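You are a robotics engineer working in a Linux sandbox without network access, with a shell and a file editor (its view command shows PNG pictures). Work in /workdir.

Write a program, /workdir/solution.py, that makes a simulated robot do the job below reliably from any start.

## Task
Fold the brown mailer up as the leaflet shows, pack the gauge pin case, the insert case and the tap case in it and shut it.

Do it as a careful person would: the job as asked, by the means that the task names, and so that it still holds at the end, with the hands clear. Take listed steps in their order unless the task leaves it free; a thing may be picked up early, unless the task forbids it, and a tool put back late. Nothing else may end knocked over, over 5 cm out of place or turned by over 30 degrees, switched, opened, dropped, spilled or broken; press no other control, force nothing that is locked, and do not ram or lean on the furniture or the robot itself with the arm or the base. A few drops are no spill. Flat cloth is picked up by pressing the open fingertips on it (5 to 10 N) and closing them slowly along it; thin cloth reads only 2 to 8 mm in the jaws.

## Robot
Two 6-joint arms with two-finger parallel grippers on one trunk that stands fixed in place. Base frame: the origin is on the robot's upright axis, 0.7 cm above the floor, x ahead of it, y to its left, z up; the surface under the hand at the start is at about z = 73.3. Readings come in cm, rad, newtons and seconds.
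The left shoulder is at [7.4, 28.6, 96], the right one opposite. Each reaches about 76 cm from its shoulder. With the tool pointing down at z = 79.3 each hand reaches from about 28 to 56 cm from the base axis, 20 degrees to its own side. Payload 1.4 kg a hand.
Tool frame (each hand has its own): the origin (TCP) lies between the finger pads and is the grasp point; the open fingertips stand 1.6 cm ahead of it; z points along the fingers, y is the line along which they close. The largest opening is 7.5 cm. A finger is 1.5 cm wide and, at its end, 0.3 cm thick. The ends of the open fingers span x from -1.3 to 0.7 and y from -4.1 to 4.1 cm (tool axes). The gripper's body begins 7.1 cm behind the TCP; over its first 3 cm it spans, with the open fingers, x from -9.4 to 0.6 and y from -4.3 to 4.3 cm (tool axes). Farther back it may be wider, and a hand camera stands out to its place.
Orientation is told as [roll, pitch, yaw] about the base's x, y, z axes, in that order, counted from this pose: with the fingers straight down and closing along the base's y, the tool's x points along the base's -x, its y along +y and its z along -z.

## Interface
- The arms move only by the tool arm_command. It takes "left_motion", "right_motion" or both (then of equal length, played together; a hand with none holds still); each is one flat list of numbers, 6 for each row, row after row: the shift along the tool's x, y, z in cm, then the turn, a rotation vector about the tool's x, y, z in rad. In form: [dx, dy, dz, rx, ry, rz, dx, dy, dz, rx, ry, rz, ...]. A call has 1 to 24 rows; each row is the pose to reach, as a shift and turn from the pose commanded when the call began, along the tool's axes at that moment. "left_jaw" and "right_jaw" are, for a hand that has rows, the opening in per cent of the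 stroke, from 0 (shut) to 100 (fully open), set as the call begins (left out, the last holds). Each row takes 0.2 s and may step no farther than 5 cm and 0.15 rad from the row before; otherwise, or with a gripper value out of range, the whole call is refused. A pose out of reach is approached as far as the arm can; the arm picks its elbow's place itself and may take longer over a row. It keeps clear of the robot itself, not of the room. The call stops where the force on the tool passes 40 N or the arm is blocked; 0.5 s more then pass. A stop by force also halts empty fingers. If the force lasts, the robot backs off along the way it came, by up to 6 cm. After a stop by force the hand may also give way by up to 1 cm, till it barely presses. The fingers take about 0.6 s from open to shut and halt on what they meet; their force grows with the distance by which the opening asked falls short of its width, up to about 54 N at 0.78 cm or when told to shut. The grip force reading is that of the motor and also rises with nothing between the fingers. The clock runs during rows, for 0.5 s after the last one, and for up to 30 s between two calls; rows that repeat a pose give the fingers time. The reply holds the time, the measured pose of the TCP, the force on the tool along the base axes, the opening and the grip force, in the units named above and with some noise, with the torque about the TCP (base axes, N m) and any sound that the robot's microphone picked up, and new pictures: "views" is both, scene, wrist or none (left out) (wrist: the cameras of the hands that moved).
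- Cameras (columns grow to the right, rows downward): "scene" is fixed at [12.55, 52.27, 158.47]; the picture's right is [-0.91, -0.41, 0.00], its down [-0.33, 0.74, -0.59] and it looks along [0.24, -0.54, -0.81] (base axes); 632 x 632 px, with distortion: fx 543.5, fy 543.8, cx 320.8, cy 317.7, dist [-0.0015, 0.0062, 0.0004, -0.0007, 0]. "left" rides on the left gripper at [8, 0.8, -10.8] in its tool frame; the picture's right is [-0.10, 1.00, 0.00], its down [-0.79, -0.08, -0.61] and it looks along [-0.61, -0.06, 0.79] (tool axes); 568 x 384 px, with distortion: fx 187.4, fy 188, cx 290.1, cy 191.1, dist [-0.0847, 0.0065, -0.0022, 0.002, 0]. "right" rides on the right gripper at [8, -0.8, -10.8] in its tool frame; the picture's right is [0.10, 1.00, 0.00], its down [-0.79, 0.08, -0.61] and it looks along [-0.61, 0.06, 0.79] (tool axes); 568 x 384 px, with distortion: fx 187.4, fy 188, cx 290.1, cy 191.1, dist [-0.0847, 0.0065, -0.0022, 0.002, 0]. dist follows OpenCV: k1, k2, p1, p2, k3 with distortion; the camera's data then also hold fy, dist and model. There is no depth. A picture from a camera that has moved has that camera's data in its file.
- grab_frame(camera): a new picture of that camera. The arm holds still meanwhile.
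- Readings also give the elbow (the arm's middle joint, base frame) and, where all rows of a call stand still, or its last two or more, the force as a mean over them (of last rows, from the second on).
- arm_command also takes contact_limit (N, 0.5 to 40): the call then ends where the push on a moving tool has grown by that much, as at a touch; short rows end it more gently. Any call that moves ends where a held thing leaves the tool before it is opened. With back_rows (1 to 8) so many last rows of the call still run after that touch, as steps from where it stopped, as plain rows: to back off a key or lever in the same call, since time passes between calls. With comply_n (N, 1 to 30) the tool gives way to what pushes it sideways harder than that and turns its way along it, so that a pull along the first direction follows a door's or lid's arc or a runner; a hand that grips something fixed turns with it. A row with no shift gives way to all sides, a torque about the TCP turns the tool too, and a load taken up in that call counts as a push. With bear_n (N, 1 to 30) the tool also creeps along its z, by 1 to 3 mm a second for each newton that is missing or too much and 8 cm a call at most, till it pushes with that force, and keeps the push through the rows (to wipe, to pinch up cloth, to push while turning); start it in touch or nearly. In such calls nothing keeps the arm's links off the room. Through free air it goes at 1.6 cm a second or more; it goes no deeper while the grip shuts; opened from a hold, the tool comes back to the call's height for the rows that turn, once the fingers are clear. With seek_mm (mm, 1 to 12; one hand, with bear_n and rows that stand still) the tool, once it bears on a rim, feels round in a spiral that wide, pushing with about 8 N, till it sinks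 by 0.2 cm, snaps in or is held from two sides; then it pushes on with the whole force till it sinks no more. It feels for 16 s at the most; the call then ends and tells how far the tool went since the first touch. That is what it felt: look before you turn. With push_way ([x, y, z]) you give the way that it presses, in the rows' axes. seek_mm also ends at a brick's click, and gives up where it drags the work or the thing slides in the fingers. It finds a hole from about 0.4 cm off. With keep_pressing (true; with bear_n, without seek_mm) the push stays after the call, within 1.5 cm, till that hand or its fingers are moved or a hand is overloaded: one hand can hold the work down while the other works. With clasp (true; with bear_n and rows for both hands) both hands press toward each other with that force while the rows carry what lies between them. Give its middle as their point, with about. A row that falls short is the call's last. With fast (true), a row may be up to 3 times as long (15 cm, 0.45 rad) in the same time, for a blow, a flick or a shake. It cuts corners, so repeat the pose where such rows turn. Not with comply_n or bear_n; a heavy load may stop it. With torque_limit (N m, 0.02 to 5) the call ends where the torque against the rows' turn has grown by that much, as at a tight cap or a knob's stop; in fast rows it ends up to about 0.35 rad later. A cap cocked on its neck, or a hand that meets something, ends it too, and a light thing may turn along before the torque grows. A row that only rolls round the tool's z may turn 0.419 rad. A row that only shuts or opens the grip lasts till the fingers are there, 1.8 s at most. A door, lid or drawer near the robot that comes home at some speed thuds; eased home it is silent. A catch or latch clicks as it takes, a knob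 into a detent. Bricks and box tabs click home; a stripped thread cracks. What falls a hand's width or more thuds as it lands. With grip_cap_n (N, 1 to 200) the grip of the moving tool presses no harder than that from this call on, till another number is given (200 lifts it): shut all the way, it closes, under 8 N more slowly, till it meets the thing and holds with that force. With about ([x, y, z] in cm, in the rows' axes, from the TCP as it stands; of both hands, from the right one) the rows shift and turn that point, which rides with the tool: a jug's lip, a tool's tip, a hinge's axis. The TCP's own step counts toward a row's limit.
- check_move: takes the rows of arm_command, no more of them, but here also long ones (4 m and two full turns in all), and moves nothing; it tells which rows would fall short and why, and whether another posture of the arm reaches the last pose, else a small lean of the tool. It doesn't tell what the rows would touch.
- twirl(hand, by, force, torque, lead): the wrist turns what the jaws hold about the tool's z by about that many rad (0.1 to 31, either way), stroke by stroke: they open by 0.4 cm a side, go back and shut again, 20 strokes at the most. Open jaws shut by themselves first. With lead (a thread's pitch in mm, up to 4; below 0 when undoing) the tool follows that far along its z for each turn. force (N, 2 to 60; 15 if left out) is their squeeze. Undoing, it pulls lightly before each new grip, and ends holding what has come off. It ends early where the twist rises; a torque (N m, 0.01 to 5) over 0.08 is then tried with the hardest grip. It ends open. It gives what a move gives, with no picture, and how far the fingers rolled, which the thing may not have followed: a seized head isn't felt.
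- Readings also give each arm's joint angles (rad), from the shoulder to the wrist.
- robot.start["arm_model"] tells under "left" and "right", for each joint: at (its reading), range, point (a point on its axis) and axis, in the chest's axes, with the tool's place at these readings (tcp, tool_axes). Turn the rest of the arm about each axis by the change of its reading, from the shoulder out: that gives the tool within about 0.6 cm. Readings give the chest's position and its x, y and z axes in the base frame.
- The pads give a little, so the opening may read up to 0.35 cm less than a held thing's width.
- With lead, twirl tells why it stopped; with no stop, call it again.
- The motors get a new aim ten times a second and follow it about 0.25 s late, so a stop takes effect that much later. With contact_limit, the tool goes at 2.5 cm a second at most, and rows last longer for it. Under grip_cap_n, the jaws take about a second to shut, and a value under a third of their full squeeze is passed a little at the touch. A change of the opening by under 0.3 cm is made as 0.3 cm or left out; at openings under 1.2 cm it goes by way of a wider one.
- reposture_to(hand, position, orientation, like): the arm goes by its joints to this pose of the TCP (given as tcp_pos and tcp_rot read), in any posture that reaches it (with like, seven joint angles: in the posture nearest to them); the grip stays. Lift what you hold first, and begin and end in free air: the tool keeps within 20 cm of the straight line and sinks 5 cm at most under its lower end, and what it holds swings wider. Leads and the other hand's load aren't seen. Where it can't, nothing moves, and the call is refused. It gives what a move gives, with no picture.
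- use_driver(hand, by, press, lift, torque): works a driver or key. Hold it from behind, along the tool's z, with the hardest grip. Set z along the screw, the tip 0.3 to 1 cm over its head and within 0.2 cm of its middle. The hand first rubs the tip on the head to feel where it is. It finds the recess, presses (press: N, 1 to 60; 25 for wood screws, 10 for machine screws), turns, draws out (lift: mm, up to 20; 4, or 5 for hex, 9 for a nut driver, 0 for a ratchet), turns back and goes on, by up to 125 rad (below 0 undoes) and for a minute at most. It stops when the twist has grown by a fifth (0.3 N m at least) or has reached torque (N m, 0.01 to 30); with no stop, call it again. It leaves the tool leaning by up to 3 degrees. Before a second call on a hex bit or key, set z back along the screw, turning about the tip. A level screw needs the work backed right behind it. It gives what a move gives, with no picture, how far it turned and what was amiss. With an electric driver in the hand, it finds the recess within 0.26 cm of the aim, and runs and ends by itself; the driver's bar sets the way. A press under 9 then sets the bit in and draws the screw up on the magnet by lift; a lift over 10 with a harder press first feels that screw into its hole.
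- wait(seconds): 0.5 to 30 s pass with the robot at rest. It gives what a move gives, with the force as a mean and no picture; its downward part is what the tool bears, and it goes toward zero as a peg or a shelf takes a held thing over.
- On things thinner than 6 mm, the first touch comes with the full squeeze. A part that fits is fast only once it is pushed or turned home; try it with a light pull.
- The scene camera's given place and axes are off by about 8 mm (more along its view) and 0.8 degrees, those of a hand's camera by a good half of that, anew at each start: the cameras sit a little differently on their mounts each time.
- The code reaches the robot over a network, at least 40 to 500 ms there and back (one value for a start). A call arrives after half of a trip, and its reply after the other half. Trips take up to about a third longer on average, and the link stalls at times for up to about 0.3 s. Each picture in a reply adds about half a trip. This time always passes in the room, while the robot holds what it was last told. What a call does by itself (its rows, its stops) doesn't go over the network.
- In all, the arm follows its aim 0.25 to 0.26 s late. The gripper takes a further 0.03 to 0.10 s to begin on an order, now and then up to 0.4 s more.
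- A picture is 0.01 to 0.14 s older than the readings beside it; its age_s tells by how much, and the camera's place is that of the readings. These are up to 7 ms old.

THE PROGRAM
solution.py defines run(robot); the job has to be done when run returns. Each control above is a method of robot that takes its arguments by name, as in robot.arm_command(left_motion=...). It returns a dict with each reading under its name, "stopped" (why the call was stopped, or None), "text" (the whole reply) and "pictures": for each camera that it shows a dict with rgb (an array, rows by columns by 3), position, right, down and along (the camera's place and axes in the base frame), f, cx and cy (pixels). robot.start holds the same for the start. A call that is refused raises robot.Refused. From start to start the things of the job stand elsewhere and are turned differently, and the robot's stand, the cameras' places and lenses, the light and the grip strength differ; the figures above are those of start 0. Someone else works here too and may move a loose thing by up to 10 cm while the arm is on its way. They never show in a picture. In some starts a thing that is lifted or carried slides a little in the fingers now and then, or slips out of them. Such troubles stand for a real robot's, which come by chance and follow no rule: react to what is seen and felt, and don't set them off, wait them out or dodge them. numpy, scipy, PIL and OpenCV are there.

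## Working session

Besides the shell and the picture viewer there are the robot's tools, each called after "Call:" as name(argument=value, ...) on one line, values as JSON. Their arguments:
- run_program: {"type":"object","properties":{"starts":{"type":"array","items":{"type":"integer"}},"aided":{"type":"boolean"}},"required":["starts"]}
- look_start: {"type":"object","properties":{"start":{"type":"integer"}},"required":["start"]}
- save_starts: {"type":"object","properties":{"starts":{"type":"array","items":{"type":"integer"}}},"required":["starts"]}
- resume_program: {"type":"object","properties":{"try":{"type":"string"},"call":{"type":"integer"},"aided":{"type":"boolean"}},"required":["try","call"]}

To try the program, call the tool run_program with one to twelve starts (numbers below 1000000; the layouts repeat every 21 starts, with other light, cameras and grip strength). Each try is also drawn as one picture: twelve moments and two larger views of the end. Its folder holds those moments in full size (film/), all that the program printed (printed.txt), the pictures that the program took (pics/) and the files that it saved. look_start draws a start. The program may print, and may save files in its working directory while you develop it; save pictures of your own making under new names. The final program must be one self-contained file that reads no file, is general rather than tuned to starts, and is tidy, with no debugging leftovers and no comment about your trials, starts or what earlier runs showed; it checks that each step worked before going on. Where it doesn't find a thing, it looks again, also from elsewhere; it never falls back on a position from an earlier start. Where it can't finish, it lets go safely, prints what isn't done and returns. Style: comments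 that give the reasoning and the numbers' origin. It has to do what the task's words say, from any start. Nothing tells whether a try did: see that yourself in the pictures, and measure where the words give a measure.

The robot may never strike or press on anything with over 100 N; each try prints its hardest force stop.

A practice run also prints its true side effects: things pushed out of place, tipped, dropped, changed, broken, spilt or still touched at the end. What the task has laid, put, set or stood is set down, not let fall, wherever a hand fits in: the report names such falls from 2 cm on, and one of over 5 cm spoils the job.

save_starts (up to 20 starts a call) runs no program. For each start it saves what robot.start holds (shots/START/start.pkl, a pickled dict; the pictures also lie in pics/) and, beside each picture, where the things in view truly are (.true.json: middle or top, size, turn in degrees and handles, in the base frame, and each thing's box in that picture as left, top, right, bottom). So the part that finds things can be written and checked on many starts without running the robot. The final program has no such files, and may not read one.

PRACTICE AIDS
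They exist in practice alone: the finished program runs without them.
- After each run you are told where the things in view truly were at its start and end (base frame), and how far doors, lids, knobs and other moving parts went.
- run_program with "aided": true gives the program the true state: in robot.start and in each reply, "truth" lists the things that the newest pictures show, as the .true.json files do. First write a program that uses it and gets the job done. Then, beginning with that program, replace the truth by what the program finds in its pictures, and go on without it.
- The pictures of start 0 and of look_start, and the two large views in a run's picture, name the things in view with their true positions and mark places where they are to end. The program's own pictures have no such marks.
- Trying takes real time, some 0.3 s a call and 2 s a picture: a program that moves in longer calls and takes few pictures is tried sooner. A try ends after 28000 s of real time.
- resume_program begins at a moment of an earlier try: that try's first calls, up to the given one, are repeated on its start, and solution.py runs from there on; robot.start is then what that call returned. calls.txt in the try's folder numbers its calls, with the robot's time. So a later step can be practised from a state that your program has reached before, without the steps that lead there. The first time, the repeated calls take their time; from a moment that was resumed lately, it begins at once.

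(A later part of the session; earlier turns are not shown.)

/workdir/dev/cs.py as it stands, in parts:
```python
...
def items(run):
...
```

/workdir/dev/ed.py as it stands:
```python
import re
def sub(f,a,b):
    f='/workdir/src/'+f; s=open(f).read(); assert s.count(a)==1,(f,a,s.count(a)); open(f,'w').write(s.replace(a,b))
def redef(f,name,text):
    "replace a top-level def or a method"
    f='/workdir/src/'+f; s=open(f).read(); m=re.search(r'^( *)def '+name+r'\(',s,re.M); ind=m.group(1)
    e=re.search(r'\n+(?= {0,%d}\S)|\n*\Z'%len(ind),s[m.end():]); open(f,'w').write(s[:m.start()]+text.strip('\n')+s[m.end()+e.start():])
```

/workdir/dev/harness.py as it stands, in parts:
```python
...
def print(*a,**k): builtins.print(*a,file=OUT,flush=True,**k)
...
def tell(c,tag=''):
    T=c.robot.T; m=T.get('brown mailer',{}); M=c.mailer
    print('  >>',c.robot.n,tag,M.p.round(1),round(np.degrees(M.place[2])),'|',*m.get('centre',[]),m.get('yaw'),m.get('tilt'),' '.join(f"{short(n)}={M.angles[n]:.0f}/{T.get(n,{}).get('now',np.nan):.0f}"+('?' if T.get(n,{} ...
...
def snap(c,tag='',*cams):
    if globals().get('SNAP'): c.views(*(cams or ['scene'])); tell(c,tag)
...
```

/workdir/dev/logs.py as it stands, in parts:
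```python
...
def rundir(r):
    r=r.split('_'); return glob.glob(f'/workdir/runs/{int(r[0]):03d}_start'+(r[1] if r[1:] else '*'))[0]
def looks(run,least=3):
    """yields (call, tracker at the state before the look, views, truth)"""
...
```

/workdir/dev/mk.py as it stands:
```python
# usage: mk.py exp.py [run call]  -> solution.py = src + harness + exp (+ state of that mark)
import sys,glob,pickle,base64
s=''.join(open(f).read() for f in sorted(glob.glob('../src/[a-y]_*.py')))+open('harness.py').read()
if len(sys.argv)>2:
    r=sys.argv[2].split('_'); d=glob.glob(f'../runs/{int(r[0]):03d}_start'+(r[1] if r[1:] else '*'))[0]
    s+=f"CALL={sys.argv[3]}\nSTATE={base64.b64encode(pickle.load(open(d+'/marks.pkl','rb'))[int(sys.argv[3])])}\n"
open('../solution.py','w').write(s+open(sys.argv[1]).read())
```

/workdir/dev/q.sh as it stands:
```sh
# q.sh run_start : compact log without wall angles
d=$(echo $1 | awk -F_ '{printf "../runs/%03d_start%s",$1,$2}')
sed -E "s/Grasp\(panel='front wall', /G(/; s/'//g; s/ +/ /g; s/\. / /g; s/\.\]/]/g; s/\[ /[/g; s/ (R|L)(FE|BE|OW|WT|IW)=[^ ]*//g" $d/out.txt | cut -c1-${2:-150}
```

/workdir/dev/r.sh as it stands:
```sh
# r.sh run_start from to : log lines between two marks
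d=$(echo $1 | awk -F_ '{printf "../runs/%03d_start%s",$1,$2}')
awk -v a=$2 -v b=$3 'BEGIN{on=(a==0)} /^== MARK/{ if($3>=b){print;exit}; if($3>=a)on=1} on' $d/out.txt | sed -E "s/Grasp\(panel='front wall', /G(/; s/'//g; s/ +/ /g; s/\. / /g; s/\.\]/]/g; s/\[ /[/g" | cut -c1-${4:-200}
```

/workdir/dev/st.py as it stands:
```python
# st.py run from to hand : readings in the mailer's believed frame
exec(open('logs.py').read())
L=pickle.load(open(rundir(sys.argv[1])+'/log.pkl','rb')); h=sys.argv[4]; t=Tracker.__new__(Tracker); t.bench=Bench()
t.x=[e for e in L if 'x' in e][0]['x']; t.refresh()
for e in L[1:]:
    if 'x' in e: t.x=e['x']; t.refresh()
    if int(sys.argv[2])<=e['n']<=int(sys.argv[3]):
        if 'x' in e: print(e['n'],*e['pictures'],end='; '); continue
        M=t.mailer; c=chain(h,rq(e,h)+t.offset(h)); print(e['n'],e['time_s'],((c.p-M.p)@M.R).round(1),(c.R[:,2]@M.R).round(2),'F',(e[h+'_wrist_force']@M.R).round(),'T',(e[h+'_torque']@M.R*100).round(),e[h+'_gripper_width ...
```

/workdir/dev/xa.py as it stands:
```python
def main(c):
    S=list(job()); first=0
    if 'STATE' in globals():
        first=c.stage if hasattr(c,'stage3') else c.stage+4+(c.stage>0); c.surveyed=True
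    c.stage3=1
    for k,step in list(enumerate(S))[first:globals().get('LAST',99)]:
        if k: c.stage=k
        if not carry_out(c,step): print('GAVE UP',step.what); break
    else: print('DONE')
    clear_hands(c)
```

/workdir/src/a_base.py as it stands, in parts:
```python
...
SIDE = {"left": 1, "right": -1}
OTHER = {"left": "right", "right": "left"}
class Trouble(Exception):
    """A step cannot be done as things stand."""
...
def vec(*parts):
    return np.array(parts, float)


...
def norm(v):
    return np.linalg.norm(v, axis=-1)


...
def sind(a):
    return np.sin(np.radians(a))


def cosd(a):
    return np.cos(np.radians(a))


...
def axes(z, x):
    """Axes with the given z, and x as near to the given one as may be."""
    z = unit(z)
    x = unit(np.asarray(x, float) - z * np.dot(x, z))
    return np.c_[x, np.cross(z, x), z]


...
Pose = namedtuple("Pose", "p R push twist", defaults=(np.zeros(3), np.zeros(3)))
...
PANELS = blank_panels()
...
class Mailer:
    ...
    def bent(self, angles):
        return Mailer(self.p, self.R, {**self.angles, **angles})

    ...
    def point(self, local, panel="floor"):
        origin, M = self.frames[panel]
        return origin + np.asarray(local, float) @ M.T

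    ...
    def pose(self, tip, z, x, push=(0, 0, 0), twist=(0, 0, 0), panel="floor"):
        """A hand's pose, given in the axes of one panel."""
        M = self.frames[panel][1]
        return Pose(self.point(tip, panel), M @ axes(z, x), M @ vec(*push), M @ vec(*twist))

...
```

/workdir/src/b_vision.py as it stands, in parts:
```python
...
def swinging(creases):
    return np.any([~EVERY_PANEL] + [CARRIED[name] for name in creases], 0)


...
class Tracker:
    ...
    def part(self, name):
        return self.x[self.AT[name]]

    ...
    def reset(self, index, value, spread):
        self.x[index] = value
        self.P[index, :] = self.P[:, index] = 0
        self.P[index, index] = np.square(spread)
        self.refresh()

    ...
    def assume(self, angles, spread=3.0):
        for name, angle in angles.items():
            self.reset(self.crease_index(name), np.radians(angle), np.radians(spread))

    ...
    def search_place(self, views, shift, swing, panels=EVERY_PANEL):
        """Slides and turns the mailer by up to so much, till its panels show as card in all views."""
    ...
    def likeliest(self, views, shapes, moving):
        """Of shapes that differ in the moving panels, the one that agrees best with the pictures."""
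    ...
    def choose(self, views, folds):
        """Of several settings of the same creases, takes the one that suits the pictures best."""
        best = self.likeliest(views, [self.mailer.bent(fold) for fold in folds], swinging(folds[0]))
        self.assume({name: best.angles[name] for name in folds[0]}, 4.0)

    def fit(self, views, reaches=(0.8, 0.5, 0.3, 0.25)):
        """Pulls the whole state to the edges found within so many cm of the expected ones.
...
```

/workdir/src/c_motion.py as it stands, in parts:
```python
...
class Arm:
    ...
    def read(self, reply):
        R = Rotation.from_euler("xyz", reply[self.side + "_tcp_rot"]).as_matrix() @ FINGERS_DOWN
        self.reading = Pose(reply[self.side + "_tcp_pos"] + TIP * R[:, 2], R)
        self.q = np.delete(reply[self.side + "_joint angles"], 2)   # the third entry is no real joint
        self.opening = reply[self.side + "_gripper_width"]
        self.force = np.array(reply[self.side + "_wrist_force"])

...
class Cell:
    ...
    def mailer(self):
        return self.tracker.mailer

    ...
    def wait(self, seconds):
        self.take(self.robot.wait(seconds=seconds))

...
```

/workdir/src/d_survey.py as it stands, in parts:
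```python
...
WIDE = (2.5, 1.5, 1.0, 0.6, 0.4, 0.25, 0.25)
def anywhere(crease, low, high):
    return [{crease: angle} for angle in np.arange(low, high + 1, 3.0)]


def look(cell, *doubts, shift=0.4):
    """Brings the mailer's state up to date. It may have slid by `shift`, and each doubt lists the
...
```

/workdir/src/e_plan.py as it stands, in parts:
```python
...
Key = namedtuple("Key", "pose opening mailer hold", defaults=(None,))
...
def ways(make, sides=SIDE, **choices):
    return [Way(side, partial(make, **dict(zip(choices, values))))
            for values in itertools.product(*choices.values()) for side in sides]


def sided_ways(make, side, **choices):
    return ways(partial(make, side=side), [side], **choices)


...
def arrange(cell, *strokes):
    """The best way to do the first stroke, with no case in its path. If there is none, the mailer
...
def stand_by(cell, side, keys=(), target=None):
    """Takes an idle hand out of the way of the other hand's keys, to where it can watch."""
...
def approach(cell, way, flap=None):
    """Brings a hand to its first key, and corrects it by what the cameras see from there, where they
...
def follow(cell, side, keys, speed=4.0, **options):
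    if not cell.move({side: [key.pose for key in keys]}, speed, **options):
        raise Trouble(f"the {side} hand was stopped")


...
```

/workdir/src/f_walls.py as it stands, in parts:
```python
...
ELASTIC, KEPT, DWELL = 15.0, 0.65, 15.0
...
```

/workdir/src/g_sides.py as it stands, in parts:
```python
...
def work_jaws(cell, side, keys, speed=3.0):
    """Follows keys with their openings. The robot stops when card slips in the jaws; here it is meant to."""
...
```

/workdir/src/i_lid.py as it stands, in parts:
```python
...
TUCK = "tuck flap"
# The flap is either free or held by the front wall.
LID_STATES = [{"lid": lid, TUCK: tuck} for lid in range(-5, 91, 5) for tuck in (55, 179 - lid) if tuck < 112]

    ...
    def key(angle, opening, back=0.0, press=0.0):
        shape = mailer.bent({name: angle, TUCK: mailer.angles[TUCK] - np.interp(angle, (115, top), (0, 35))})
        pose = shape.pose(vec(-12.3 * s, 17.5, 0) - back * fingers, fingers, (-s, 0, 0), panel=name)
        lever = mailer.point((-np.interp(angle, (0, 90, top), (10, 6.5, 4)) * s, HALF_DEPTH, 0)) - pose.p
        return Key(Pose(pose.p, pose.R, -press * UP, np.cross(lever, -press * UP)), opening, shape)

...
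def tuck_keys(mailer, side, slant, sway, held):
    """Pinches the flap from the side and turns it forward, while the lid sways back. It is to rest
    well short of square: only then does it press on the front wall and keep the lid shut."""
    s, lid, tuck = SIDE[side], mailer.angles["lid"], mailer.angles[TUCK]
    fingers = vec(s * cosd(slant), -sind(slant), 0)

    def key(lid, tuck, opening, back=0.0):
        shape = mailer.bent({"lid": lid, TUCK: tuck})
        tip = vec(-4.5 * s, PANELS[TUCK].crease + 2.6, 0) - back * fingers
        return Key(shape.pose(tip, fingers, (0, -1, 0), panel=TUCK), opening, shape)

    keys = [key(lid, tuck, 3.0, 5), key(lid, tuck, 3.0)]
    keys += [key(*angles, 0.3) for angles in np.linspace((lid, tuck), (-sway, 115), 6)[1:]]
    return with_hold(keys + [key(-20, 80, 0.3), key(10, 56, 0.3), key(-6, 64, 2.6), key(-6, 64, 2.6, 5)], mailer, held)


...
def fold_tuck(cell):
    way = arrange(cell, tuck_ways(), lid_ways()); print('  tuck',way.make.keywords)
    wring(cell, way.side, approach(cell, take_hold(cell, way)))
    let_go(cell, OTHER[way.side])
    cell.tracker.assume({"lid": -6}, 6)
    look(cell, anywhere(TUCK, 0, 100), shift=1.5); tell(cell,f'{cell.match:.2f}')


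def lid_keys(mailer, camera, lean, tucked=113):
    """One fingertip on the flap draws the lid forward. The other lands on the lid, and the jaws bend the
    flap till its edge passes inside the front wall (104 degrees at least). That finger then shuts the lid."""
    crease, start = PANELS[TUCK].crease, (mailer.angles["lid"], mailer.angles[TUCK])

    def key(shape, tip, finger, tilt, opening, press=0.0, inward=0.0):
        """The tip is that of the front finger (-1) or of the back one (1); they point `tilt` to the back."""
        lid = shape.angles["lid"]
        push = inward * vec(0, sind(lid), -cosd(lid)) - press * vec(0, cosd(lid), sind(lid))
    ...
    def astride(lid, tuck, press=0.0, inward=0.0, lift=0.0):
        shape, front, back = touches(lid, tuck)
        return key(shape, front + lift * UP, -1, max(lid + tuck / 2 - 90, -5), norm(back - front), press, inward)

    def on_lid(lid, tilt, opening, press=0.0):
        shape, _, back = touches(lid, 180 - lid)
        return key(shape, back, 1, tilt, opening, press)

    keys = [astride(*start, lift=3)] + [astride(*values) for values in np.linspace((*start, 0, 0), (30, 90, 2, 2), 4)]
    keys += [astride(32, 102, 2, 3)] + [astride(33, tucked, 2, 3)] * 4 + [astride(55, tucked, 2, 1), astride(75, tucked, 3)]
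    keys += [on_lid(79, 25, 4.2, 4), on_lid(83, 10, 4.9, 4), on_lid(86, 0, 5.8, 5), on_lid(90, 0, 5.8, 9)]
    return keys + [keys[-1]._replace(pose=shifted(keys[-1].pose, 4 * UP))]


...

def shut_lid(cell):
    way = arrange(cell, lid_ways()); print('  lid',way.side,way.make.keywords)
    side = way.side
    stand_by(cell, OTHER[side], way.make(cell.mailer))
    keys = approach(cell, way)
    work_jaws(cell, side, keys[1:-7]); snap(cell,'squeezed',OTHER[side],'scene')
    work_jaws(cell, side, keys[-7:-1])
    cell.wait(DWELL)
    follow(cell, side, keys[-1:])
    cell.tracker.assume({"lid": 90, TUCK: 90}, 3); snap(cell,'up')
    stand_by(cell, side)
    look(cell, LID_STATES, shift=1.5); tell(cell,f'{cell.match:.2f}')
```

```bash
cd /workdir/dev; sh q.sh 58_8 | grep -v ' [lr] at '; cat ../src/b_vision.py | sed -n '/^class Tracker/,$p'; sed -n '/^def look/,$p' ../src/d_survey.py; grep -n "def anywhere" -A5 ../src/*.py; grep -n "def expect_rest" -A8 ../src/*.py
```

```text
 carry left {slant: 75, along: -4, camera: -1} [44 -8 -70.01] goal [44 -8 -70.01]
 862 l carried at [-3.1 -3.1 3.7] err [0.6 -0.5 0.3] [-0 -0 -2] F [-6 -6 1] T [6 -6 -21] w 0.24
 >> 868 carried 0.80 [42.9 -9.1 75.3] -73 | 44.4 -8.4 75.1 -71.0 0 FW=90/91 BW=89/90 RLW=88/89 LLW=89/90
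 tuck {side: left, sway: 48, slant: 48, held: G(along=5.0, slant=45, camera=1)}
 898 l top at [-3.6 10.3 14 ] err [0.2 -0.1 0.8] [1 -0 0] F [-6 -3 7] T [-16 25 -20] w 0.22
 >> 908 0.80 [43.2 -9.2 75.3] -74 | 44.7 -8.5 75.1 -73.0 0 FW=90/90 BW=89/91 LID=-3/-5 TF=71/71 RLW=89/89 LLW=89/89
 carry right {slant: 75, along: -4, camera: 1} [46 -12 -140.01] goal [46 -12 -140.01]
 924 r carried at [-2.9 3.3 3.3] err [0.1 -0.1 -0.1] [0 -0 1] F [3 -8 -0] T [-5 -3 20] w 0.27
 >> 930 carried 0.78 [46.4 -11.7 75.3] -139 | 47.8 -11.1 75.1 -138.0 0 FW=91/90 BW=89/90 LID=-4/-5 TF=72/71 RLW=89/89? LLW=89/89
 lid right {lean: 20, camera: 1}
947 err [0.3 0.1 0.2] w 4.97 d 11.13 box [47.8, -11.1, 75.1] 0 BW 91.3 lid 19.1 tuck 102.1
949 err [0.3 0.4 -0.4] w 4.37 d 9.73 box [47.7, -11.0, 75.1] 0 BW 91.3 lid 21.7 tuck 120.1
951 err [0.3 0.1 -0.1] w 3.78 d 9.30 box [47.6, -10.8, 75.1] 0 BW 91.3 lid 24.4 tuck 130.1
953 err [0.3 0.2 0.2] w 3.78 d 9.41 box [47.6, -10.8, 75.1] 0 BW 91.3 lid 34.6 tuck 130.3
955 err [0.3 -0 0.2] w 3.78 d 9.52 box [47.6, -10.8, 75.1] 0 BW 91.3 lid 45.2 tuck 129.6
957 err [0.4 -0.3 0 ] w 3.81 d 9.74 box [47.6, -10.8, 75.1] 0 BW 91.3 lid 56.1 tuck 128.1
 !! 958 stopped in row 7 (right hand): the held thing left the tool; the commanded pose is now the measured one
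960 err [0.5 -0.4 -0.3] w 3.75 d 9.91 box [47.6, -10.8, 75.1] 0 BW 91.3 lid 73.5 tuck 124.8
962 err [0.4 -0.1 -0.1] w 4.24 d 10.78 box [47.6, -10.8, 75.1] 0 BW 91.3 lid 77.1 tuck 109.5
964 err [0.2 0.1 -0.1] w 4.97 d 11.63 box [47.6, -10.8, 75.1] 0 BW 91.3 lid 81.3 tuck 97.2
966 err [0.3 0.3 -0.5] w 5.78 d 12.36 box [47.6, -10.8, 75.1] 0 BW 91.3 lid 86.8 tuck 92.7
968 err [0.4 0.3 -0.7] w 5.75 d 12.42 box [47.6, -10.8, 75.1] 0 BW 91.2 lid 91.3 tuck 88.3
970 err [0.1 0.3 0.1] w 5.78 d 13.22 box [47.6, -10.9, 75.1] 0 BW 91.2 lid 91.3 tuck 88.3
972 err [0 0.3 0.2] w 5.78 d 13.23 box [47.6, -10.9, 75.1] 0 BW 91.2 lid 91.3 tuck 88.3
974 err [0 0.3 0.2] w 5.78 d 13.23 box [47.6, -10.9, 75.1] 0 BW 91.2 lid 91.3 tuck 88.3
 >> 978 0.68 [46 -11.4 75.3] -139 | 47.6 -10.9 75.1 -138.0 0 FW=90/89 BW=89/91 LID=92/91 TF=86/88 RLW=89/89 LLW=89/89
== MARK 978 end t 1811.5 cpu 11
class Tracker:
    """A Kalman filter over all that the pictures can tell.

    It holds each arm's joint offsets (a steady part, and one that drifts with the posture), how
    each camera sits, the bench's height, and the mailer's pose and crease angles.
    """

    AT = spans(left_offset=6, left_drift=6, left_mount=6, right_offset=6, right_drift=6, right_mount=6,
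               scene=6, bench=1, place=3, lift=3, creases=len(CREASES))
    DRIFT = np.radians(vec(0.12, 0.15, 0.15, 0.25, 0.25, 0.3))

    def __init__(self, start, poses):
        self.bench = Bench()
        self.grey, self.given, self.posture = {}, {}, {}
        for name, picture in start["pictures"].items():
            view = View(name, picture)
            p, R = poses[name][:2] if name in SIDE else (np.zeros(3), np.eye(3))
            self.given[name] = ((view.p - p) @ R, R.T @ view.R)
        self.begin()

    def begin(self):
        """Starts afresh, with the spreads that the robot's description names."""
        arm = np.r_[np.radians([0.7, 0.7, 0.7, 1.8, 1.8, 1.8]), self.DRIFT, [0.5] * 3, [0.007] * 3]
        spread = np.r_[arm, arm, [1.0] * 3, [0.014] * 3, 1.0, np.full(6 + len(CREASES), 0.002)]
        self.x = np.zeros(len(spread))
        self.x[self.AT["bench"]] = Bench().z
        self.P = np.diag(spread ** 2)
        self.refresh()

    def part(self, name):
        return self.x[self.AT[name]]

    def offset(self, side):
        """True joint angles minus their readings."""
        return self.part(side + "_offset") + self.part(side + "_drift")

    def refresh(self):
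        (x, y, yaw), (lift, roll, pitch) = self.part("place"), self.part("lift")
        self.bench.z = self.part("bench")[0]
        self.mailer = Mailer(vec(x, y, self.bench.z + HALF_CARD + lift), turn([roll, pitch, 0]) @ turn(yaw * UP),
                             dict(zip(CREASES, np.degrees(self.part("creases")))))

    def reset(self, index, value, spread):
        self.x[index] = value
        self.P[index, :] = self.P[:, index] = 0
        self.P[index, index] = np.square(spread)
        self.refresh()

    def crease_index(self, name):
        return self.AT["creases"][CREASES.index(name)]

    def assume(self, angles, spread=3.0):
        for name, angle in angles.items():
            self.reset(self.crease_index(name), np.radians(angle), np.radians(spread))

    def expect(self, mailer, spread):
        """Sets the floor's pose. Off the bench, its height and tilt are uncertain too."""
        lift = np.r_[mailer.p[2] - self.bench.z - HALF_CARD, turn_of(mailer.R @ turn(-mailer.place[2] * UP))[:2]]
        aloft = norm(lift * [1, 20, 20]) > 0.8
        self.reset(self.AT["place"], mailer.place, spread * vec(1, 1, 0.08))
        self.reset(self.AT["lift"], lift * aloft, vec(0.8, 0.06, 0.06) * aloft + 0.002)

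    def moved_to(self, side, q):
        """The drift is forgotten over about a radian of joint travel."""
        keep = np.exp(-norm(q - self.posture.get(side, q)))
        at = self.AT[side + "_drift"]
        self.posture[side] = q
        self.x[at] *= keep
        self.P[at, :] *= keep
        self.P[:, at] *= keep
        self.P[at, at] += (1 - keep ** 2) * self.DRIFT ** 2

    def aim(self, view):
        """Puts a view's camera where it is believed to be. Returns the state's entries that move
        it, and for each the twist (turn, shift of the origin) that it gives the camera."""
        p, R = self.given[view.name]
        if view.name in SIDE:
            arm = chain(view.name, view.q + self.offset(view.name))
            error, pivot, M = self.part(view.name + "_mount"), arm.p, arm.R
            view.p = pivot + M @ turn(error[3:]) @ (p + error[:3])
        else:
            error, M = self.part("scene"), np.eye(3)
            view.p = pivot = p + error[:3]
        view.R = M @ turn(error[3:]) @ R
        twists = np.r_[np.c_[np.zeros((3, 3)), M.T], np.c_[M.T, np.cross(pivot, M.T)]]
        if view.name not in SIDE:
            return self.AT["scene"], twists
        joints = np.c_[arm.axes, np.cross(arm.points, arm.axes)]
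        return np.concatenate([self.AT[view.name + k] for k in ("_offset", "_drift", "_mount")]), \
            np.r_[joints, joints, twists]

    def view(self, name, picture, spheres):
        view = View(name, picture, self.grey.get(name))
        view.q = self.posture.get(name)
        self.aim(view)
        view.mask_out(spheres, self.bench)
        return view

    def find_fingertips(self, view, opening):
        """The open fingertips, a known way apart, show where the camera sits on its hand."""
        self.aim(view)
        arm = chain(view.name, view.q + self.offset(view.name))
        found, scores = zip(*(fingertip_pixel(view, arm, opening, sign) for sign in (1, -1)))
        if min(scores) < 0.8:
            return None
        corners = arm.p + vec((0.55, opening / 2 + 0.07, 0), (0.55, -opening / 2 - 0.07, 0)) @ arm.R.T
        off_ray = [np.eye(3) - np.outer(ray, ray) for ray in view.rays(np.array(found))]
        camera = np.linalg.solve(sum(off_ray), sum(M @ corner for M, corner in zip(off_ray, corners)))
        return self.part(view.name + "_mount")[:3] + (camera - view.p) @ arm.R

    def search_place(self, views, shift, swing, panels=EVERY_PANEL):
        """Slides and turns the mailer by up to so much, till its panels show as card in all views."""
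        mailer, rng = self.mailer, np.random.default_rng(0)
        points = mailer.spread(FACE_POINT, FACE_PANEL)[panels[FACE_PANEL]] - mailer.p
        span = vec(shift, shift, swing)
        tries = np.r_[np.zeros((1, 3)), rng.uniform(-1, 1, (int(200 + 40 * shift ** 2 * swing), 3)) * span]
        for scatter in (1.2, 0.6, 0.3, 0):
            moved = points @ turn(tries[:, 2:] * UP).transpose(0, 2, 1) + mailer.p + (tries * [1, 1, 0])[:, None]
            votes = np.hstack([sample(view.vote, view.project(moved) / GRID) for view in views])
            # Bench where card should be speaks clearly; card may be any panel, so it counts less.
            score = np.minimum(votes, 0.25 * votes).sum(-1) - np.square(tries / span).sum(-1)
            best = tries[np.argsort(-score)[:12]]
            tries = np.r_[best, np.repeat(best, 25, 0) + rng.normal(0, scatter, (300, 3)) * [1, 1, 0.08]]
        self.x[self.AT["place"]] += best[0]
        self.refresh()

    def point_scene(self, view):
        """Turns the scene camera till the blank shows where it lies. From so far off, the error
        of its given axes can come to several cm, which is too much for a fit of edges."""
        state, middle = self.x.copy(), self.mailer.point(BLANK_MIDDLE)
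        self.aim(view)
        self.search_place([view], 9, 0.03)
        state[self.AT["scene"][3:]] += np.cross(unit(self.mailer.point(BLANK_MIDDLE) - view.p), unit(middle - view.p))
        self.x = state
        self.refresh()

    def likeliest(self, views, shapes, moving):
        """Of shapes that differ in the moving panels, the one that agrees best with the pictures."""
        scores = np.zeros(len(shapes))
        corners = np.concatenate([shape.point(PANELS[name].outline, name)
                                  for shape in shapes[::4] + shapes[-1:] for name in np.array(NAMES)[moving]])
        for view in views:
            rays, vote = view.rays(view.pixels).reshape(-1, 3), view.vote.ravel()
            middle = unit(unit(corners - view.p).mean(0))
            near = (vote != 0) & (rays @ middle > (unit(corners - view.p) @ middle).min() - 0.005)
            rays, vote, light = rays[near], vote[near], view.light[::GRID, ::GRID].ravel()[near]
            behind, steady = card_hits(self.mailer, view.p, rays, ~moving)
            pixel = norm(corners - view.p).mean() / view.f[0]
            for k, shape in enumerate(shapes):
                # Each panel should show as card, and in one shade; its edges should show as edges.
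                depth, panel = card_hits(shape, view.p, rays, moving)
                panel = np.where(depth < behind, panel, steady)
                area = vote[panel >= 0].sum()
                for index in np.unique(panel[(panel >= 0) & (vote > 0.5)]):
                    shades = light[(panel == index) & (vote > 0.5)]
                    area -= 0.8 * np.minimum(abs(shades - np.median(shades)) / 0.25, 1).sum()
                edges = visible_edges(shape, view, moving)
                distinct = np.unique(np.int32(edges.uv * pixel / 0.5) @ [1, 9999], return_index=True)[1]
                strength = edge_strength(view, edges, int(np.clip(0.15 / pixel, 2, 4))).max(1, initial=0)[distinct]
                scores[k] += area * (GRID * pixel) ** 2 + 0.6 * (np.minimum(strength, 1) - 0.5).sum()
        self.scores = scores #dbg
        return shapes[np.argmax(scores)]

    def choose(self, views, folds):
        """Of several settings of the same creases, takes the one that suits the pictures best."""
        best = self.likeliest(views, [self.mailer.bent(fold) for fold in folds], swinging(folds[0]))
        self.assume({name: best.angles[name] for name in folds[0]}, 4.0)

    def fit(self, views, reaches=(0.8, 0.5, 0.3, 0.25)):
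        """Pulls the whole state to the edges found within so many cm of the expected ones.
        Returns the share of the outline that was found."""
        prior, known = self.x.copy(), np.linalg.inv(self.P)
        for reach in reaches:
            H, g = known.copy(), known @ (prior - self.x)
            matched, expected = 0, 1
            for view in views:
                index, twists = self.aim(view)
                edges = visible_edges(self.mailer, view)
                if len(edges.uv) < 5:
                    continue
                miss, found = self.edge_misses(view, edges, reach)
                # Each edge point's motion across its line of sight, for each entry of the state.
                lever = np.c_[np.cross(edges.point, edges.across), edges.across]
                J = np.zeros((len(miss), len(self.x)))
                J[:, index] = -lever @ twists.T
                self.fill_mailer_columns(J, edges)
                # Neighbouring points err alike, so each counts as a ninth of a measurement.
                error = np.hypot(0.05, 0.5 * norm(edges.point - view.p) / view.f[0]) * np.where(edges.silhouette, 1, 2)
                weight = found / (1 + (miss / np.maximum(reach / 3, error)) ** 2) / (3 * error) ** 2
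                H += J.T @ (J * weight[:, None])
                g += J.T @ (weight * miss)
                matched += (found & edges.silhouette & (abs(miss) < 0.2)).sum()
                expected += edges.silhouette.sum()
            self.x += np.linalg.solve(H, g)
            self.refresh()
        self.P = np.linalg.inv(H)
        for view in views:
            self.aim(view)
        return matched / expected

    @staticmethod
    def edge_misses(view, edges, reach):
        """How far (cm) across each expected edge the best real one lies, and whether there is one."""
        scale = ((view.project(edges.point + 0.05 * edges.across) - edges.uv) * edges.normal).sum(-1) / 0.05
        limit = np.clip(reach * scale, 2.5, 30)
        steps = np.arange(-int(limit.max()) - 1, int(limit.max()) + 2)
        strength = edge_strength(view, edges, steps[-1])
        at = np.argmax(strength * np.maximum(1 - 0.5 * (steps / limit[:, None]) ** 2, 0) * (abs(steps) <= limit[:, None]), 1)
        rows, at = np.arange(len(at)), np.clip(at, 1, len(steps) - 2)
        before, peak, after = (strength[rows, at + k] for k in (-1, 0, 1))
        fraction = np.clip((after - before) / np.maximum(4 * peak - 2 * before - 2 * after, 1e-3), -1, 1)
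        return (steps[at] + fraction) / scale, peak > 0.5

    def fill_mailer_columns(self, J, edges):
        mailer = self.mailer
        moment = np.cross(edges.point - mailer.p, edges.across)
        J[:, self.AT["bench"]] = edges.across[:, 2:]
        J[:, self.AT["place"]] = np.c_[edges.across[:, :2], moment[:, 2]]
        J[:, self.AT["lift"]] = np.c_[edges.across[:, 2], moment[:, :2]]
        for name in CREASES:
            panel = PANELS[name]
            axis = mailer.frames[name][1] @ vec(panel.outward[1], -panel.outward[0], 0)
            on = CARRIED[name][edges.panel]
            arm = edges.point[on] - mailer.point(panel.outward * panel.crease, name)
            J[on, self.crease_index(name)] = np.cross(arm, edges.across[on]) @ axis
def look(cell, *doubts, shift=0.4):
    """Brings the mailer's state up to date. It may have slid by `shift`, and each doubt lists the
    settings that some creases may have. Where it isn't there, it is sought farther afield."""
    tracker, views = cell.tracker, cell.views()
    steady = ~swinging(name for folds in doubts for name in folds[0])
    before, results = (tracker.x, tracker.P), []
    for reach, swing in ((shift, 0.1 * shift), (13, 0.8)):
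        tracker.x, tracker.P = before[0].copy(), before[1].copy()
        if reach >= 1:
            tracker.search_place(views, reach, swing, steady)
        tracker.reset(tracker.AT["place"], tracker.part("place"), min(reach, 2) * vec(1, 1, 0.08))
        for folds in doubts:
            tracker.choose(views, folds)
        results.append((tracker.fit(views, WIDE[1 + (reach < 1):]), tracker.x, tracker.P))
        if results[-1][0] > 0.6:
            break
    cell.match, tracker.x, tracker.P = max(results, key=lambda result: result[0])
    tracker.refresh()
    for name, case in list(cell.inside.items()):
        note_case(cell, name, Case(cell.mailer.point(case.p), case.yaw + cell.mailer.place[2]))
    return views
../src/d_survey.py:208:def anywhere(crease, low, high):
../src/d_survey.py-209-    return [{crease: angle} for angle in np.arange(low, high + 1, 3.0)]
../src/d_survey.py-210-
../src/d_survey.py-211-
../src/d_survey.py-212-def look(cell, *doubts, shift=0.4):
../src/d_survey.py-213-    """Brings the mailer's state up to date. It may have slid by `shift`, and each doubt lists the
../src/f_walls.py:20:def expect_rest(cell, folded):
../src/f_walls.py-21-    cell.tracker.assume({name: max(rest_after(angle), cell.mailer.angles[name])
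../src/f_walls.py-22-                         for name, angle in folded.angles.items() if angle > cell.mailer.angles[name] + 5}, 8)
../src/f_walls.py-23-
../src/f_walls.py-24-
../src/f_walls.py-25-def pry_keys(mailer, along, camera, lean, top=62):
../src/f_walls.py-26-    """Raises the front wall's free edge. One open finger presses the floor down near the crease,
../src/f_walls.py-27-    the other squeezes against the cut edge, and the hand rolls over the first."""
../src/f_walls.py-28-    outward, beside, inside = vec(0, -1, 0), vec(camera, 0, 0), 0.8
```

```bash
cd /workdir/dev; cat > t.py <<'E'
exec(open('logs.py').read())
for r in ('53_6','53_12','53_16','53_17','53_13','54_8','58_8','48_3'):
    for n,t,V,T in looks(r):
        if T.get('lid',{}).get('now',0)>70 and abs(t.mailer.angles['lid']-90)<.01:
            S=[{"lid":l,TUCK:179-l} for l in (70,73,76,79,82,85,88,91)]
            t.search_place(V,1.5,.15,~swinging(S[0])); t.reset(t.AT['place'],t.part('place'),1.5*vec(1,1,.08))
            x,P=t.x.copy(),t.P.copy()
            t.choose(V,S); sc=t.scores-t.scores.max(); out=[]
            for l in (79,85,91):
                t.x,t.P=x.copy(),P.copy(); t.assume({"lid":l,TUCK:179-l},.5); m=t.fit(V,WIDE[1:]); t.likeliest(V,[t.mailer.bent(s) for s in S],swinging(S[0])); out.append(f'{m:.2f}>{S[np.argmax(t.scores)]["lid"]}')
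            print(r,n,T['lid']['now'],sc.round(),out,(t.scores-t.scores.max()).round())
E
python3 t.py
```

```text
53_6 866 91.3 [-51. -48. -45. -33. -29. -22. -13.   0.] ['0.74>91', '0.79>91', '0.70>91'] [-52. -48. -49. -36. -30. -15. -10.   0.]
53_12 832 91.5 [-42. -43. -42. -36. -29. -24.  -7.   0.] ['0.73>91', '0.72>91', '0.68>91'] [-47. -38. -44. -41. -20.  -7.  -4.   0.]
53_16 921 91.4 [-44. -46. -39. -33. -26. -19. -10.   0.] ['0.73>91', '0.71>91', '0.67>91'] [-49. -47. -43. -34. -24. -15.  -8.   0.]
53_17 918 91.5 [-36. -23. -17. -17. -13.  -8.  -2.   0.] ['0.70>91', '0.69>91', '0.70>91'] [-33. -20. -21. -17. -12.  -7.  -5.   0.]
53_13 874 79.0 [-65. -45. -21.  -2.   0. -18. -33. -46.] ['0.65>82', '0.62>82', '0.60>82'] [-74. -57. -15.  -2.   0. -19. -45. -57.]
53_13 901 78.2 [-60. -50. -16.   0.  -3. -19. -44. -53.] ['0.67>79', '0.62>82', '0.61>79'] [-72. -47. -12.   0.  -1. -23. -52. -56.]
53_13 928 79.6 [-50. -32. -11.   0.  -2. -18. -29. -43.] ['0.70>79', '0.70>79', '0.70>79'] [-70. -42. -13.   0.  -2. -23. -42. -56.]
53_13 954 79.8 [-54. -27. -10.   0. -14. -29. -44. -55.] ['0.80>79', '0.68>79', '0.67>79'] [-64. -35. -13.   0.  -5. -29. -49. -56.]
53_13 981 91.5 [-83. -66. -46. -33. -26. -18.  -7.   0.] ['0.71>91', '0.78>91', '0.72>91'] [-78. -70. -48. -24. -24. -11.  -4.   0.]
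53_13 1008 91.5 [-71. -55. -37. -32. -18. -10.  -4.   0.] ['0.70>91', '0.77>91', '0.72>91'] [-75. -63. -47. -32. -18. -12.  -5.   0.]
54_8 933 91.4 [-50. -45. -43. -43. -31. -18. -10.   0.] ['0.78>91', '0.77>91', '0.78>91'] [-51. -47. -44. -41. -22. -12.  -5.   0.]
58_8 976 91.3 [-44. -34. -25. -19. -17. -14.  -5.   0.] ['0.70>91', '0.70>91', '0.71>91'] [-40. -32. -24. -20. -15. -12.  -6.   0.]
48_3 863 91.4 [-42. -35. -41. -31. -24. -22. -12.   0.] ['0.78>91', '0.76>91', '0.76>91'] [-51. -42. -45. -40. -34. -18. -14.   0.]
```

```bash
cd /workdir/dev; cat > t.py <<'E'
exec(open('logs.py').read())
import re,collections
R=collections.defaultdict(list)
for r in sys.argv[1:]:
    marks={int(m[1]):m[2] for m in re.finditer(r'== MARK (\d+) fold the (.*) t ',open(rundir(r)+'/out.txt').read())}
    for n,t,V,T in looks(r):
        name=marks.get(n+2)
        if name and name in T and 'wall' not in name:
            S=anywhere(name,-32,120) if name!=TUCK else anywhere(name,0,100)
            t.search_place(V,1.5,.15,~swinging(S[0])); t.reset(t.AT['place'],t.part('place'),1.5*vec(1,1,.08))
            t.choose(V,S); a=t.mailer.angles[name]; t.fit(V,WIDE[1:]); b=t.mailer.angles[name]; t.choose(V,S); c=t.mailer.angles[name]
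            R[name.split()[-1]].append(np.array([a,b,c])-T[name]['now'])
for k,v in R.items(): print(k); print(np.array(v).T.round().astype(int))
E
python3 t.py 53_6 53_12 53_16 > /tmp/o1 & python3 t.py 53_17 53_13 53_8 57_8 > /tmp/o2; wait; cat /tmp/o1 /tmp/o2
```

```text
ear
[[ -7  -6  -5   5 -11  -1   1  -3  -3   0   3  -2]
 [ -5  -5  -5   2  -9  -2   1  -5  -4  -1   2  -3]
 [ -1   0  -5  -1  -2  -4  -5  -3  -3  -3 -21  -5]]
wing
[[-4  3 14  1  0  7]
 [-3 -2 14 -1 -3  1]
 [-1  3 17  1  3  1]]
flap
[[ 8  1  4]
 [ 0 -1  1]
 [-1 -2  1]]
ear
[[  1   5  -4  -7  -4  -7 -19  -6   3   2 -27  -1]
 [  1   2  -5  -7  -6  -6 -19  -6   2   1 -27  -2]
 [ -2  -4  -7  -4  -4  -1   2  -3  -3  -1   0  -4]]
wing
[[-6  1 -3  0  0  5]
 [-4  0 -3 -3 -1 -1]
 [21  1  0 18  0  5]]
flap
[[ 1  3 23]
 [ 0  0  6]
 [-2 -3 -1]]
```

```bash
cd /workdir/dev; python3 - <<'E'
exec(open('ed.py').read())
f='i_lid.py'
sub(f,'''LID_STATES = [{"lid": lid, TUCK: tuck} for lid in range(-5, 91, 5) for tuck in (55, 179 - lid) if tuck < 112]''',
'''LID_STATES = [{"lid": lid, TUCK: tuck} for lid in range(-5, 92, 4) for tuck in (48, 66, 179 - lid) if tuck < 112]''')
sub(f,"tip = vec(-4.5 * s, PANELS[TUCK].crease + 2.6, 0) - back * fingers","tip = vec(-4.1 * s, PANELS[TUCK].crease + 2.9, 0) - back * fingers   # so the fingers pass the wing")
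sub(f,"(-sway, 115), 6)","(-sway, 123), 6)")
sub(f,"[key(-20, 80, 0.3), key(10, 56, 0.3), key(-6, 64, 2.6), key(-6, 64, 2.6, 5)]","[key(-20, 85, 0.3), key(10, 61, 0.3), key(-6, 68, 2.6), key(-6, 68, 2.6, 5)]")
sub(f,'''    look(cell, anywhere(TUCK, 0, 100), shift=1.5); tell(cell,f'{cell.match:.2f}')
''','''    look(cell, anywhere(TUCK, 0, 100), anywhere(way.side + " lid wing", 69, 96), shift=1.5); tell(cell,f'{cell.match:.2f}')


def nudge_keys(mailer, side, slant, camera):
    """A folded wing that has been brushed stays where it was left. Under 85 degrees it lands on
    the side wall, so a fingertip pushes it well in, from where it springs back to square."""
    name, s = side + " lid wing", SIDE[side]
    R = mailer.R @ axes((s * cosd(slant), 0, -sind(slant)), (0, 0, camera))
    return [Key(Pose(mailer.bent({name: angle}).point((-12.5 * s, 17.8, 0), name), R), 0,
                mailer.bent({name: max(angle, 90)})) for angle in (40, 80, 120, 80, 40)]


def nudge_wing(cell, side):
    way = arrange(cell, sided_ways(nudge_keys, side, slant=(35, 50), camera=(1, -1))); print('  nudge',way.make.keywords)
    stand_by(cell, OTHER[side], way.make(cell.mailer))
    follow(cell, side, approach(cell, way)[1:])
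    cell.tracker.assume({side + " lid wing": 89})
''')
sub(f,"def lid_keys(mailer, camera, lean, tucked=113):","def lid_keys(mailer, camera, lean, firm, tucked=118):")
sub(f,'''    keys = [astride(*start, lift=3)] + [astride(*values) for values in np.linspace((*start, 0, 0), (30, 90, 2, 2), 4)]
    keys += [astride(32, 102, 2, 3)] + [astride(33, tucked, 2, 3)] * 4 + [astride(55, tucked, 2, 1), astride(75, tucked, 3)]
''','''    # Without a firm push toward the hinge, the jaws would squeeze the corner out instead of bending it.
    keys = [astride(*start, lift=3)] + [astride(*values) for values in np.linspace((*start, 0, 0), (30, 92, 2, 0.6 * firm), 4)]
    keys += [astride(32, 105, 2, firm)] + [astride(33, tucked, 2, firm)] * 4
    keys += [astride(45, tucked, 2, 2), astride(57, tucked, 2, 1), astride(75, tucked, 3)]
''')
redef(f,'lid_ways','''
def lid_ways(firm=3.5):
    return ways(lid_keys, lean=(0, 20, -20), camera=(1, -1), firm=[firm])
''')
redef(f,'shut_lid','''
def shut_lid(cell):
    for side in SIDE:
        if cell.mailer.angles["lid"] < 35 and (cell.failures % 2 or cell.mailer.angles[side + " lid wing"] < 85):
            with suppress(Trouble):
                nudge_wing(cell, side)
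    way = arrange(cell, lid_ways(3.5 + 0.5 * cell.failures)); print('  lid',way.side,way.make.keywords)
    side = way.side
    stand_by(cell, OTHER[side], way.make(cell.mailer))
    keys = approach(cell, way)
    work_jaws(cell, side, keys[1:-7]); snap(cell,'squeezed',OTHER[side],'scene')
    # Half shut, the lid has hardly taken a set yet. A hand that is off its course by now tells
    # that a wing has caught or that the flap has slipped.
    if norm(((cell.pose(side).p - keys[-8].pose.p) @ cell.mailer.R)[1:]) > 1 + 0.15 * cell.failures:
        work_jaws(cell, side, keys[4::-1])
        raise Trouble("the lid's flaps would not go in")
    work_jaws(cell, side, keys[-7:-1])
    cell.wait(DWELL)
    follow(cell, side, keys[-1:])
    cell.tracker.assume({"lid": 90, TUCK: 90}, 3); snap(cell,'up')
    stand_by(cell, side)
    # On a shut mailer so many edges run side by side that the panels' shades tell more than a fit.
    cell.tracker.choose(look(cell, LID_STATES, shift=1.5), LID_STATES); tell(cell,f'{cell.match:.2f}')
''')
E
cat dryall.sh; python3 mk.py xa.py; time sh dryall.sh 9 4 7 13 2>&1 | cut -c1-250
```

```text
# dry-runs the given layouts, two at a time
cd /workdir/dev; for i in "$@"; do echo $i; done | xargs -P2 -I{} sh -c 'OMP_NUM_THREADS=1 OPENBLAS_NUM_THREADS=1 timeout 120 python3 dry.py {} > ../tmp/err{}.txt 2>&1'
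for i in "$@"; do echo "$i: drags $(grep -c '^  drag' ../tmp/d$i/out.txt) carries $(grep -c '^  carry' ../tmp/d$i/out.txt) picks $(grep -c '^  pick' ../tmp/d$i/out.txt) $(grep edge ../tmp/d$i/out.txt) $(tail -2 ../tmp/d$i/out.txt | tr '\n' ' ')"; grep -B1 TROUBLE ../tmp/d$i/out.txt | grep -v '^--' | paste - - | uniq -c | cut -c1-220; cat ../tmp/err$i.txt | tail -3; done
9: drags 1 carries 6 picks 6   edge 18.5 0.09 leaflet 56.0 DONE == MARK 519 end t 989.1000000000006 cpu 51 
      1 shut the lid: the lid's flaps would not go in	TROUBLE 7 ['carry_out', 'shut_lid']
4: drags 1 carries 6 picks 5   edge 17.0 0.06 leaflet 59.0 DONE == MARK 572 end t 1036.9999999999993 cpu 36 
      1 shut the lid: the lid's flaps would not go in	TROUBLE 7 ['carry_out', 'shut_lid']
7: drags 1 carries 6 picks 6   edge 17.5 -0.06 leaflet 65.0 DONE == MARK 543 end t 989.4999999999992 cpu 36 
      1 shut the lid: the lid's flaps would not go in	TROUBLE 7 ['carry_out', 'shut_lid']
13: drags 1 carries 7 picks 6   edge 16.5 -0.03 leaflet 63.0 DONE == MARK 517 end t 996.0999999999987 cpu 52 
real	1m43.294s
user	2m50.026s
sys	0m4.704s
```

```bash
cd /workdir/dev; sh r.sh 53_15 245 300 | cut -c1-220; sh r.sh 53_17 372 420 | cut -c1-220;  python3 st.py 53_15 278 284 left | cut -c1-170; python3 st.py 53_15 278 284 right | cut -c1-170;  python3 st.py 53_17 398 403 right | cut -c1-170; python3 st.py 53_17 398 403 left | cut -c1-170
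```

```text
== MARK 245 fold the left front ear t 472.8 cpu 27
 ear left {wall: back, side: left, camera: 1, roll: 0, held: G(along=5.0, slant=60, camera=1)}
 !! 280 stopped in row 7 (left hand): the force on the tool passed its limit at 40 N (the readings are from after the stop); the commanded pose is now the measured one
fold the left back ear: the left hand was stopped
TROUBLE 13 [carry_out, fold_ear, hem, follow]
 cs 298 tap c 0.52 [34.6 -12.6] 173 | [35.6, -12.9, 73.8] 171.0 0
 >> 298 recovered 0.89 [45.1 8.6 73.4] -89 | 46.5 7.5 73.1 -90.0 0 FW=90/91 BW=85/84 RFE=-18/-12 RBE=-21/-22? LFE=87/88 LBE=-18/-18 LLW=-13/-13
 pick gauge pin case right {slant: 20, flip: 3.141592653589793, tilt: 0, room: 2.6}
 cs 300 gauge 0.72 [43.1 -19.2] 146 | [44.2, -20.1, 73.8] 143.0 0
 307 r gripped 16.1 at [27.7 -2.4 0.2] err [-0.1 0.1 -0.1] [0 -0 0] F [-1 -1 3] T [-3 2 -4] w 4.39
 311 r down at [45.5 -3.1 0.2] err [-0 -0.2 -0.1] [-1 0 0] F [1 -0 3] T [-7 -5 -6] w 4.39
 cs 314 gauge 0.71 [43.5 -37.2] 169 | [43.5, -37.9, 73.8] 168.0 0
 pick tap case left {slant: 20, flip: 3.141592653589793, tilt: 0, room: 2.6}
 cs 318 tap c 0.68 [34.4 -12.5] 172 | [35.6, -12.9, 73.8] 171.0 0
 325 l gripped 15.9 at [21.1 -11.1 0.4] err [0.3 0 0.1] [-0 -1 -0] F [2 0 3] T [-6 7 4] w 2.57
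 331 l down at [-28.3 -10.9 0.2] err [0.3 -0.3 -0.2] [-1 -1 -0] F [0 0 2] T [-6 -1 5] w 2.57
 cs 334 tap c 0.68 [34.3 36.8] 13 | [36.3, 35.6, 73.8] 13.0 0
 ear left {wall: back, side: left, camera: 1, roll: 0, held: G(along=5.0, slant=60, camera=1)}
 364 l over at [-6.7 5.1 3 ] err [0.1 -0.2 -0.1] [-0 -0 -0] F [0 -8 4] T [6 -8 -1] w 5.28
 366 l squeezed at [-6.8 4.7 3.1] err [0.1 -0 0.2] [1 0 -0] F [-1 5 -4] T [-8 -4 -1] w 2.04
 >> 373 0.87 [45.4 8.8 73.4] -89 | 46.7 7.6 73.1 -91.0 0 FW=89/90 BW=82/80? RFE=-17/-12 RBE=-21/-22 LFE=87/88 LBE=94/94 LLW=-13/-13
== MARK 373 fold the left back ear t 713.3 cpu 32
== MARK 372 fold the right front ear t 638.8 cpu 53
 ear right {wall: back, side: right, camera: 1, roll: 0, held: G(along=-5.0, slant=60, camera=-1)}
 !! 400 stopped in row 7 (right hand): the force on the tool passed its limit at 40 N (the readings are from after the stop); the commanded pose is now the measured one
fold the right back ear: the right hand was stopped
TROUBLE 13 [carry_out, fold_ear, hem, follow]
 >> 415 recovered 0.93 [44.1 0.3 73.4] -88 | 43.9 1.3 73.4 -86.0 0 FW=88/90? BW=78/79? RFE=80/92 RBE=-9/-10? RLW=-6/-6 LFE=89/90 LBE=87/89
 ear right {wall: back, side: right, camera: 1, roll: 0, held: G(along=-5.0, slant=60, camera=-1)}
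 447 r over at [6.9 5.9 3.5] err [0 0.2 0.1] [0 0 -0] F [0 -2 3] T [-5 -11 -3] w 5.26
 449 r squeezed at [6.8 5.1 3.4] err [-0.1 0 0.3] [0 1 0] F [0 4 -3] T [-1 -3 4] w 2.09
 >> 456 0.90 [43.6 -0.1 73.4] -88 | 43.3 1.0 73.4 -86.0 0 FW=90/90 BW=73/79? RFE=82/92 RBE=89/95 RLW=-6/-6 LFE=89/90 LBE=87/89
== MARK 456 fold the right back ear t 761.5 cpu 57
278 523.7 [-15.7  12.2   4. ] [ 0.64  0.01 -0.77] F [-2. -1. -1.] T [ 5. 13. -4.] 5.3 [-0.17  1.35  0.7   1.14  0.85  1.37]
279 525.0 [-15.6  12.2   4. ] [ 0.64  0.01 -0.77] F [ 1. -3. -2.] T [ 6. 12. -5.] 5.3 [-0.17  1.35  0.7   1.14  0.85  1.37]
280 527.1 [-13.7  11.2   1.2] [ 0.65 -0.01 -0.76] F [ 1. -5.  0.] T [-1. -3.  6.] 5.28 [-0.14  1.34  0.84  1.    0.84  1.41]
281 528.2 [-13.6  11.1   1.1] [ 0.65 -0.01 -0.76] F [-0. -5.  3.] T [10. 40. 10.] 5.28 [-0.14  1.34  0.84  1.    0.84  1.41]
282 529.8 [-13.6  11.1   1.1] [ 0.65 -0.01 -0.76] F [-0. -5.  2.] T [ 4. 34. 11.] 5.28 [-0.14  1.34  0.84  1.    0.84  1.41]
283 531.5 [-16.6  11.4   4.2] [ 0.65 -0.   -0.76] F [ 1. -2. -2.] T [  2. -10.   4.] 5.3 [-0.2   1.34  0.72  1.17  0.85  1.33]
284 532.5 [-16.5  11.3   4.3] [ 0.65 -0.01 -0.76] F [ 1. -4. -2.] T [ 6. -5.  3.] 5.3 [-0.2   1.34  0.72  1.18  0.85  1.33]
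278 523.7 [ 5.2 -5.4  3.3] [-0.5  -0.   -0.86] F [-1. -0.  4.] T [-12.  -8.  -4.] 0.24 [ 0.66  0.78  1.6   0.41  1.15 -0.86]
279 525.0 [ 5.2 -5.4  3.3] [-0.5  -0.   -0.86] F [-1. -1.  3.] T [-15. -12.  -7.] 0.24 [ 0.66  0.78  1.6   0.41  1.15 -0.86]
280 527.1 [ 5.1 -5.3  3.4] [-0.5  -0.   -0.86] F [ 0. -0.  1.] T [  1. -24.   4.] 0.24 [ 0.66  0.77  1.59  0.41  1.15 -0.85]
281 528.2 [ 5.1 -5.3  3.4] [-0.5  -0.   -0.86] F [-0.  1. -0.] T [-3. -3. -4.] 0.24 [ 0.66  0.77  1.59  0.41  1.15 -0.85]
282 529.8 [ 5.1 -5.3  3.4] [-0.5  -0.   -0.86] F [-1. -0.  0.] T [ 3.  1. -3.] 0.24 [ 0.66  0.77  1.59  0.41  1.15 -0.85]
283 531.5 [ 5.1 -5.3  3.4] [-0.5  -0.   -0.86] F [-0.  0.  2.] T [ -0. -14.   2.] 0.24 [ 0.66  0.77  1.59  0.41  1.15 -0.85]
284 532.5 [ 5.1 -5.3  3.4] [-0.5  -0.   -0.86] F [ 1. -2. -0.] T [ -4. -10.  -0.] 0.24 [ 0.66  0.77  1.59  0.41  1.15 -0.85]
398 672.1 [16.  10.4  3.7] [-0.64 -0.   -0.77] F [ 0. -1.  2.] T [ 0.  9. -4.] 5.26 [0.04 1.21 0.98 0.95 0.9  1.52]
399 673.1 [15.8 10.   3.4] [-0.64 -0.03 -0.77] F [ -1. -11.   2.] T [ 3.  7. -4.] 5.26 [0.04 1.23 0.96 0.98 0.9  1.51]
400 675.1 [14.   9.3  0.5] [-0.64 -0.03 -0.77] F [-0. -3.  0.] T [4. 1. 0.] 5.26 [0.08 1.24 1.05 0.84 0.9  1.57]
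401 675.9 [14.   9.7  0.5] [-0.64 -0.02 -0.77] F [ 0. -9.  3.] T [ 3. -6.  3.] 5.26 [0.08 1.25 1.03 0.83 0.9  1.57]
402 677.3 [14.   9.6  0.4] [-0.64 -0.02 -0.77] F [ 0. -9.  3.] T [10. -0.  5.] 5.26 [0.08 1.25 1.03 0.83 0.9  1.57]
403 678.7 [16.3  9.4  3.6] [-0.64 -0.03 -0.77] F [-1.  2. -2.] T [-2.  0. -5.] 5.26 [0.03 1.2  1.01 0.96 0.9  1.51]
398 672.1 [-5.3 -5.5  3.3] [ 0.5  -0.   -0.87] F [-3. -4.  2.] T [10.  8.  2.] 0.25 [ 0.51  0.59  1.93  0.38  1.13 -0.94]
399 673.1 [-5.3 -5.5  3.3] [ 0.5  -0.   -0.87] F [-2. -5.  1.] T [11.  8. -3.] 0.25 [ 0.51  0.59  1.93  0.38  1.13 -0.94]
400 675.1 [-5.3 -5.5  3.3] [ 0.5  -0.   -0.87] F [-0. -1. -0.] T [-2. -4.  1.] 0.25 [ 0.51  0.59  1.93  0.38  1.13 -0.94]
401 675.9 [-5.3 -5.5  3.3] [ 0.5  -0.   -0.87] F [-1. -0.  0.] T [-2.  3.  1.] 0.25 [ 0.51  0.59  1.93  0.38  1.13 -0.94]
402 677.3 [-5.3 -5.5  3.3] [ 0.5  -0.   -0.87] F [ 0. -0. -0.] T [-0. -3.  1.] 0.25 [ 0.51  0.59  1.93  0.38  1.13 -0.94]
403 678.7 [-5.3 -5.5  3.3] [ 0.5  -0.   -0.87] F [-0. -1.  0.] T [-0. -6.  1.] 0.25 [ 0.51  0.59  1.93  0.38  1.13 -0.94]
```

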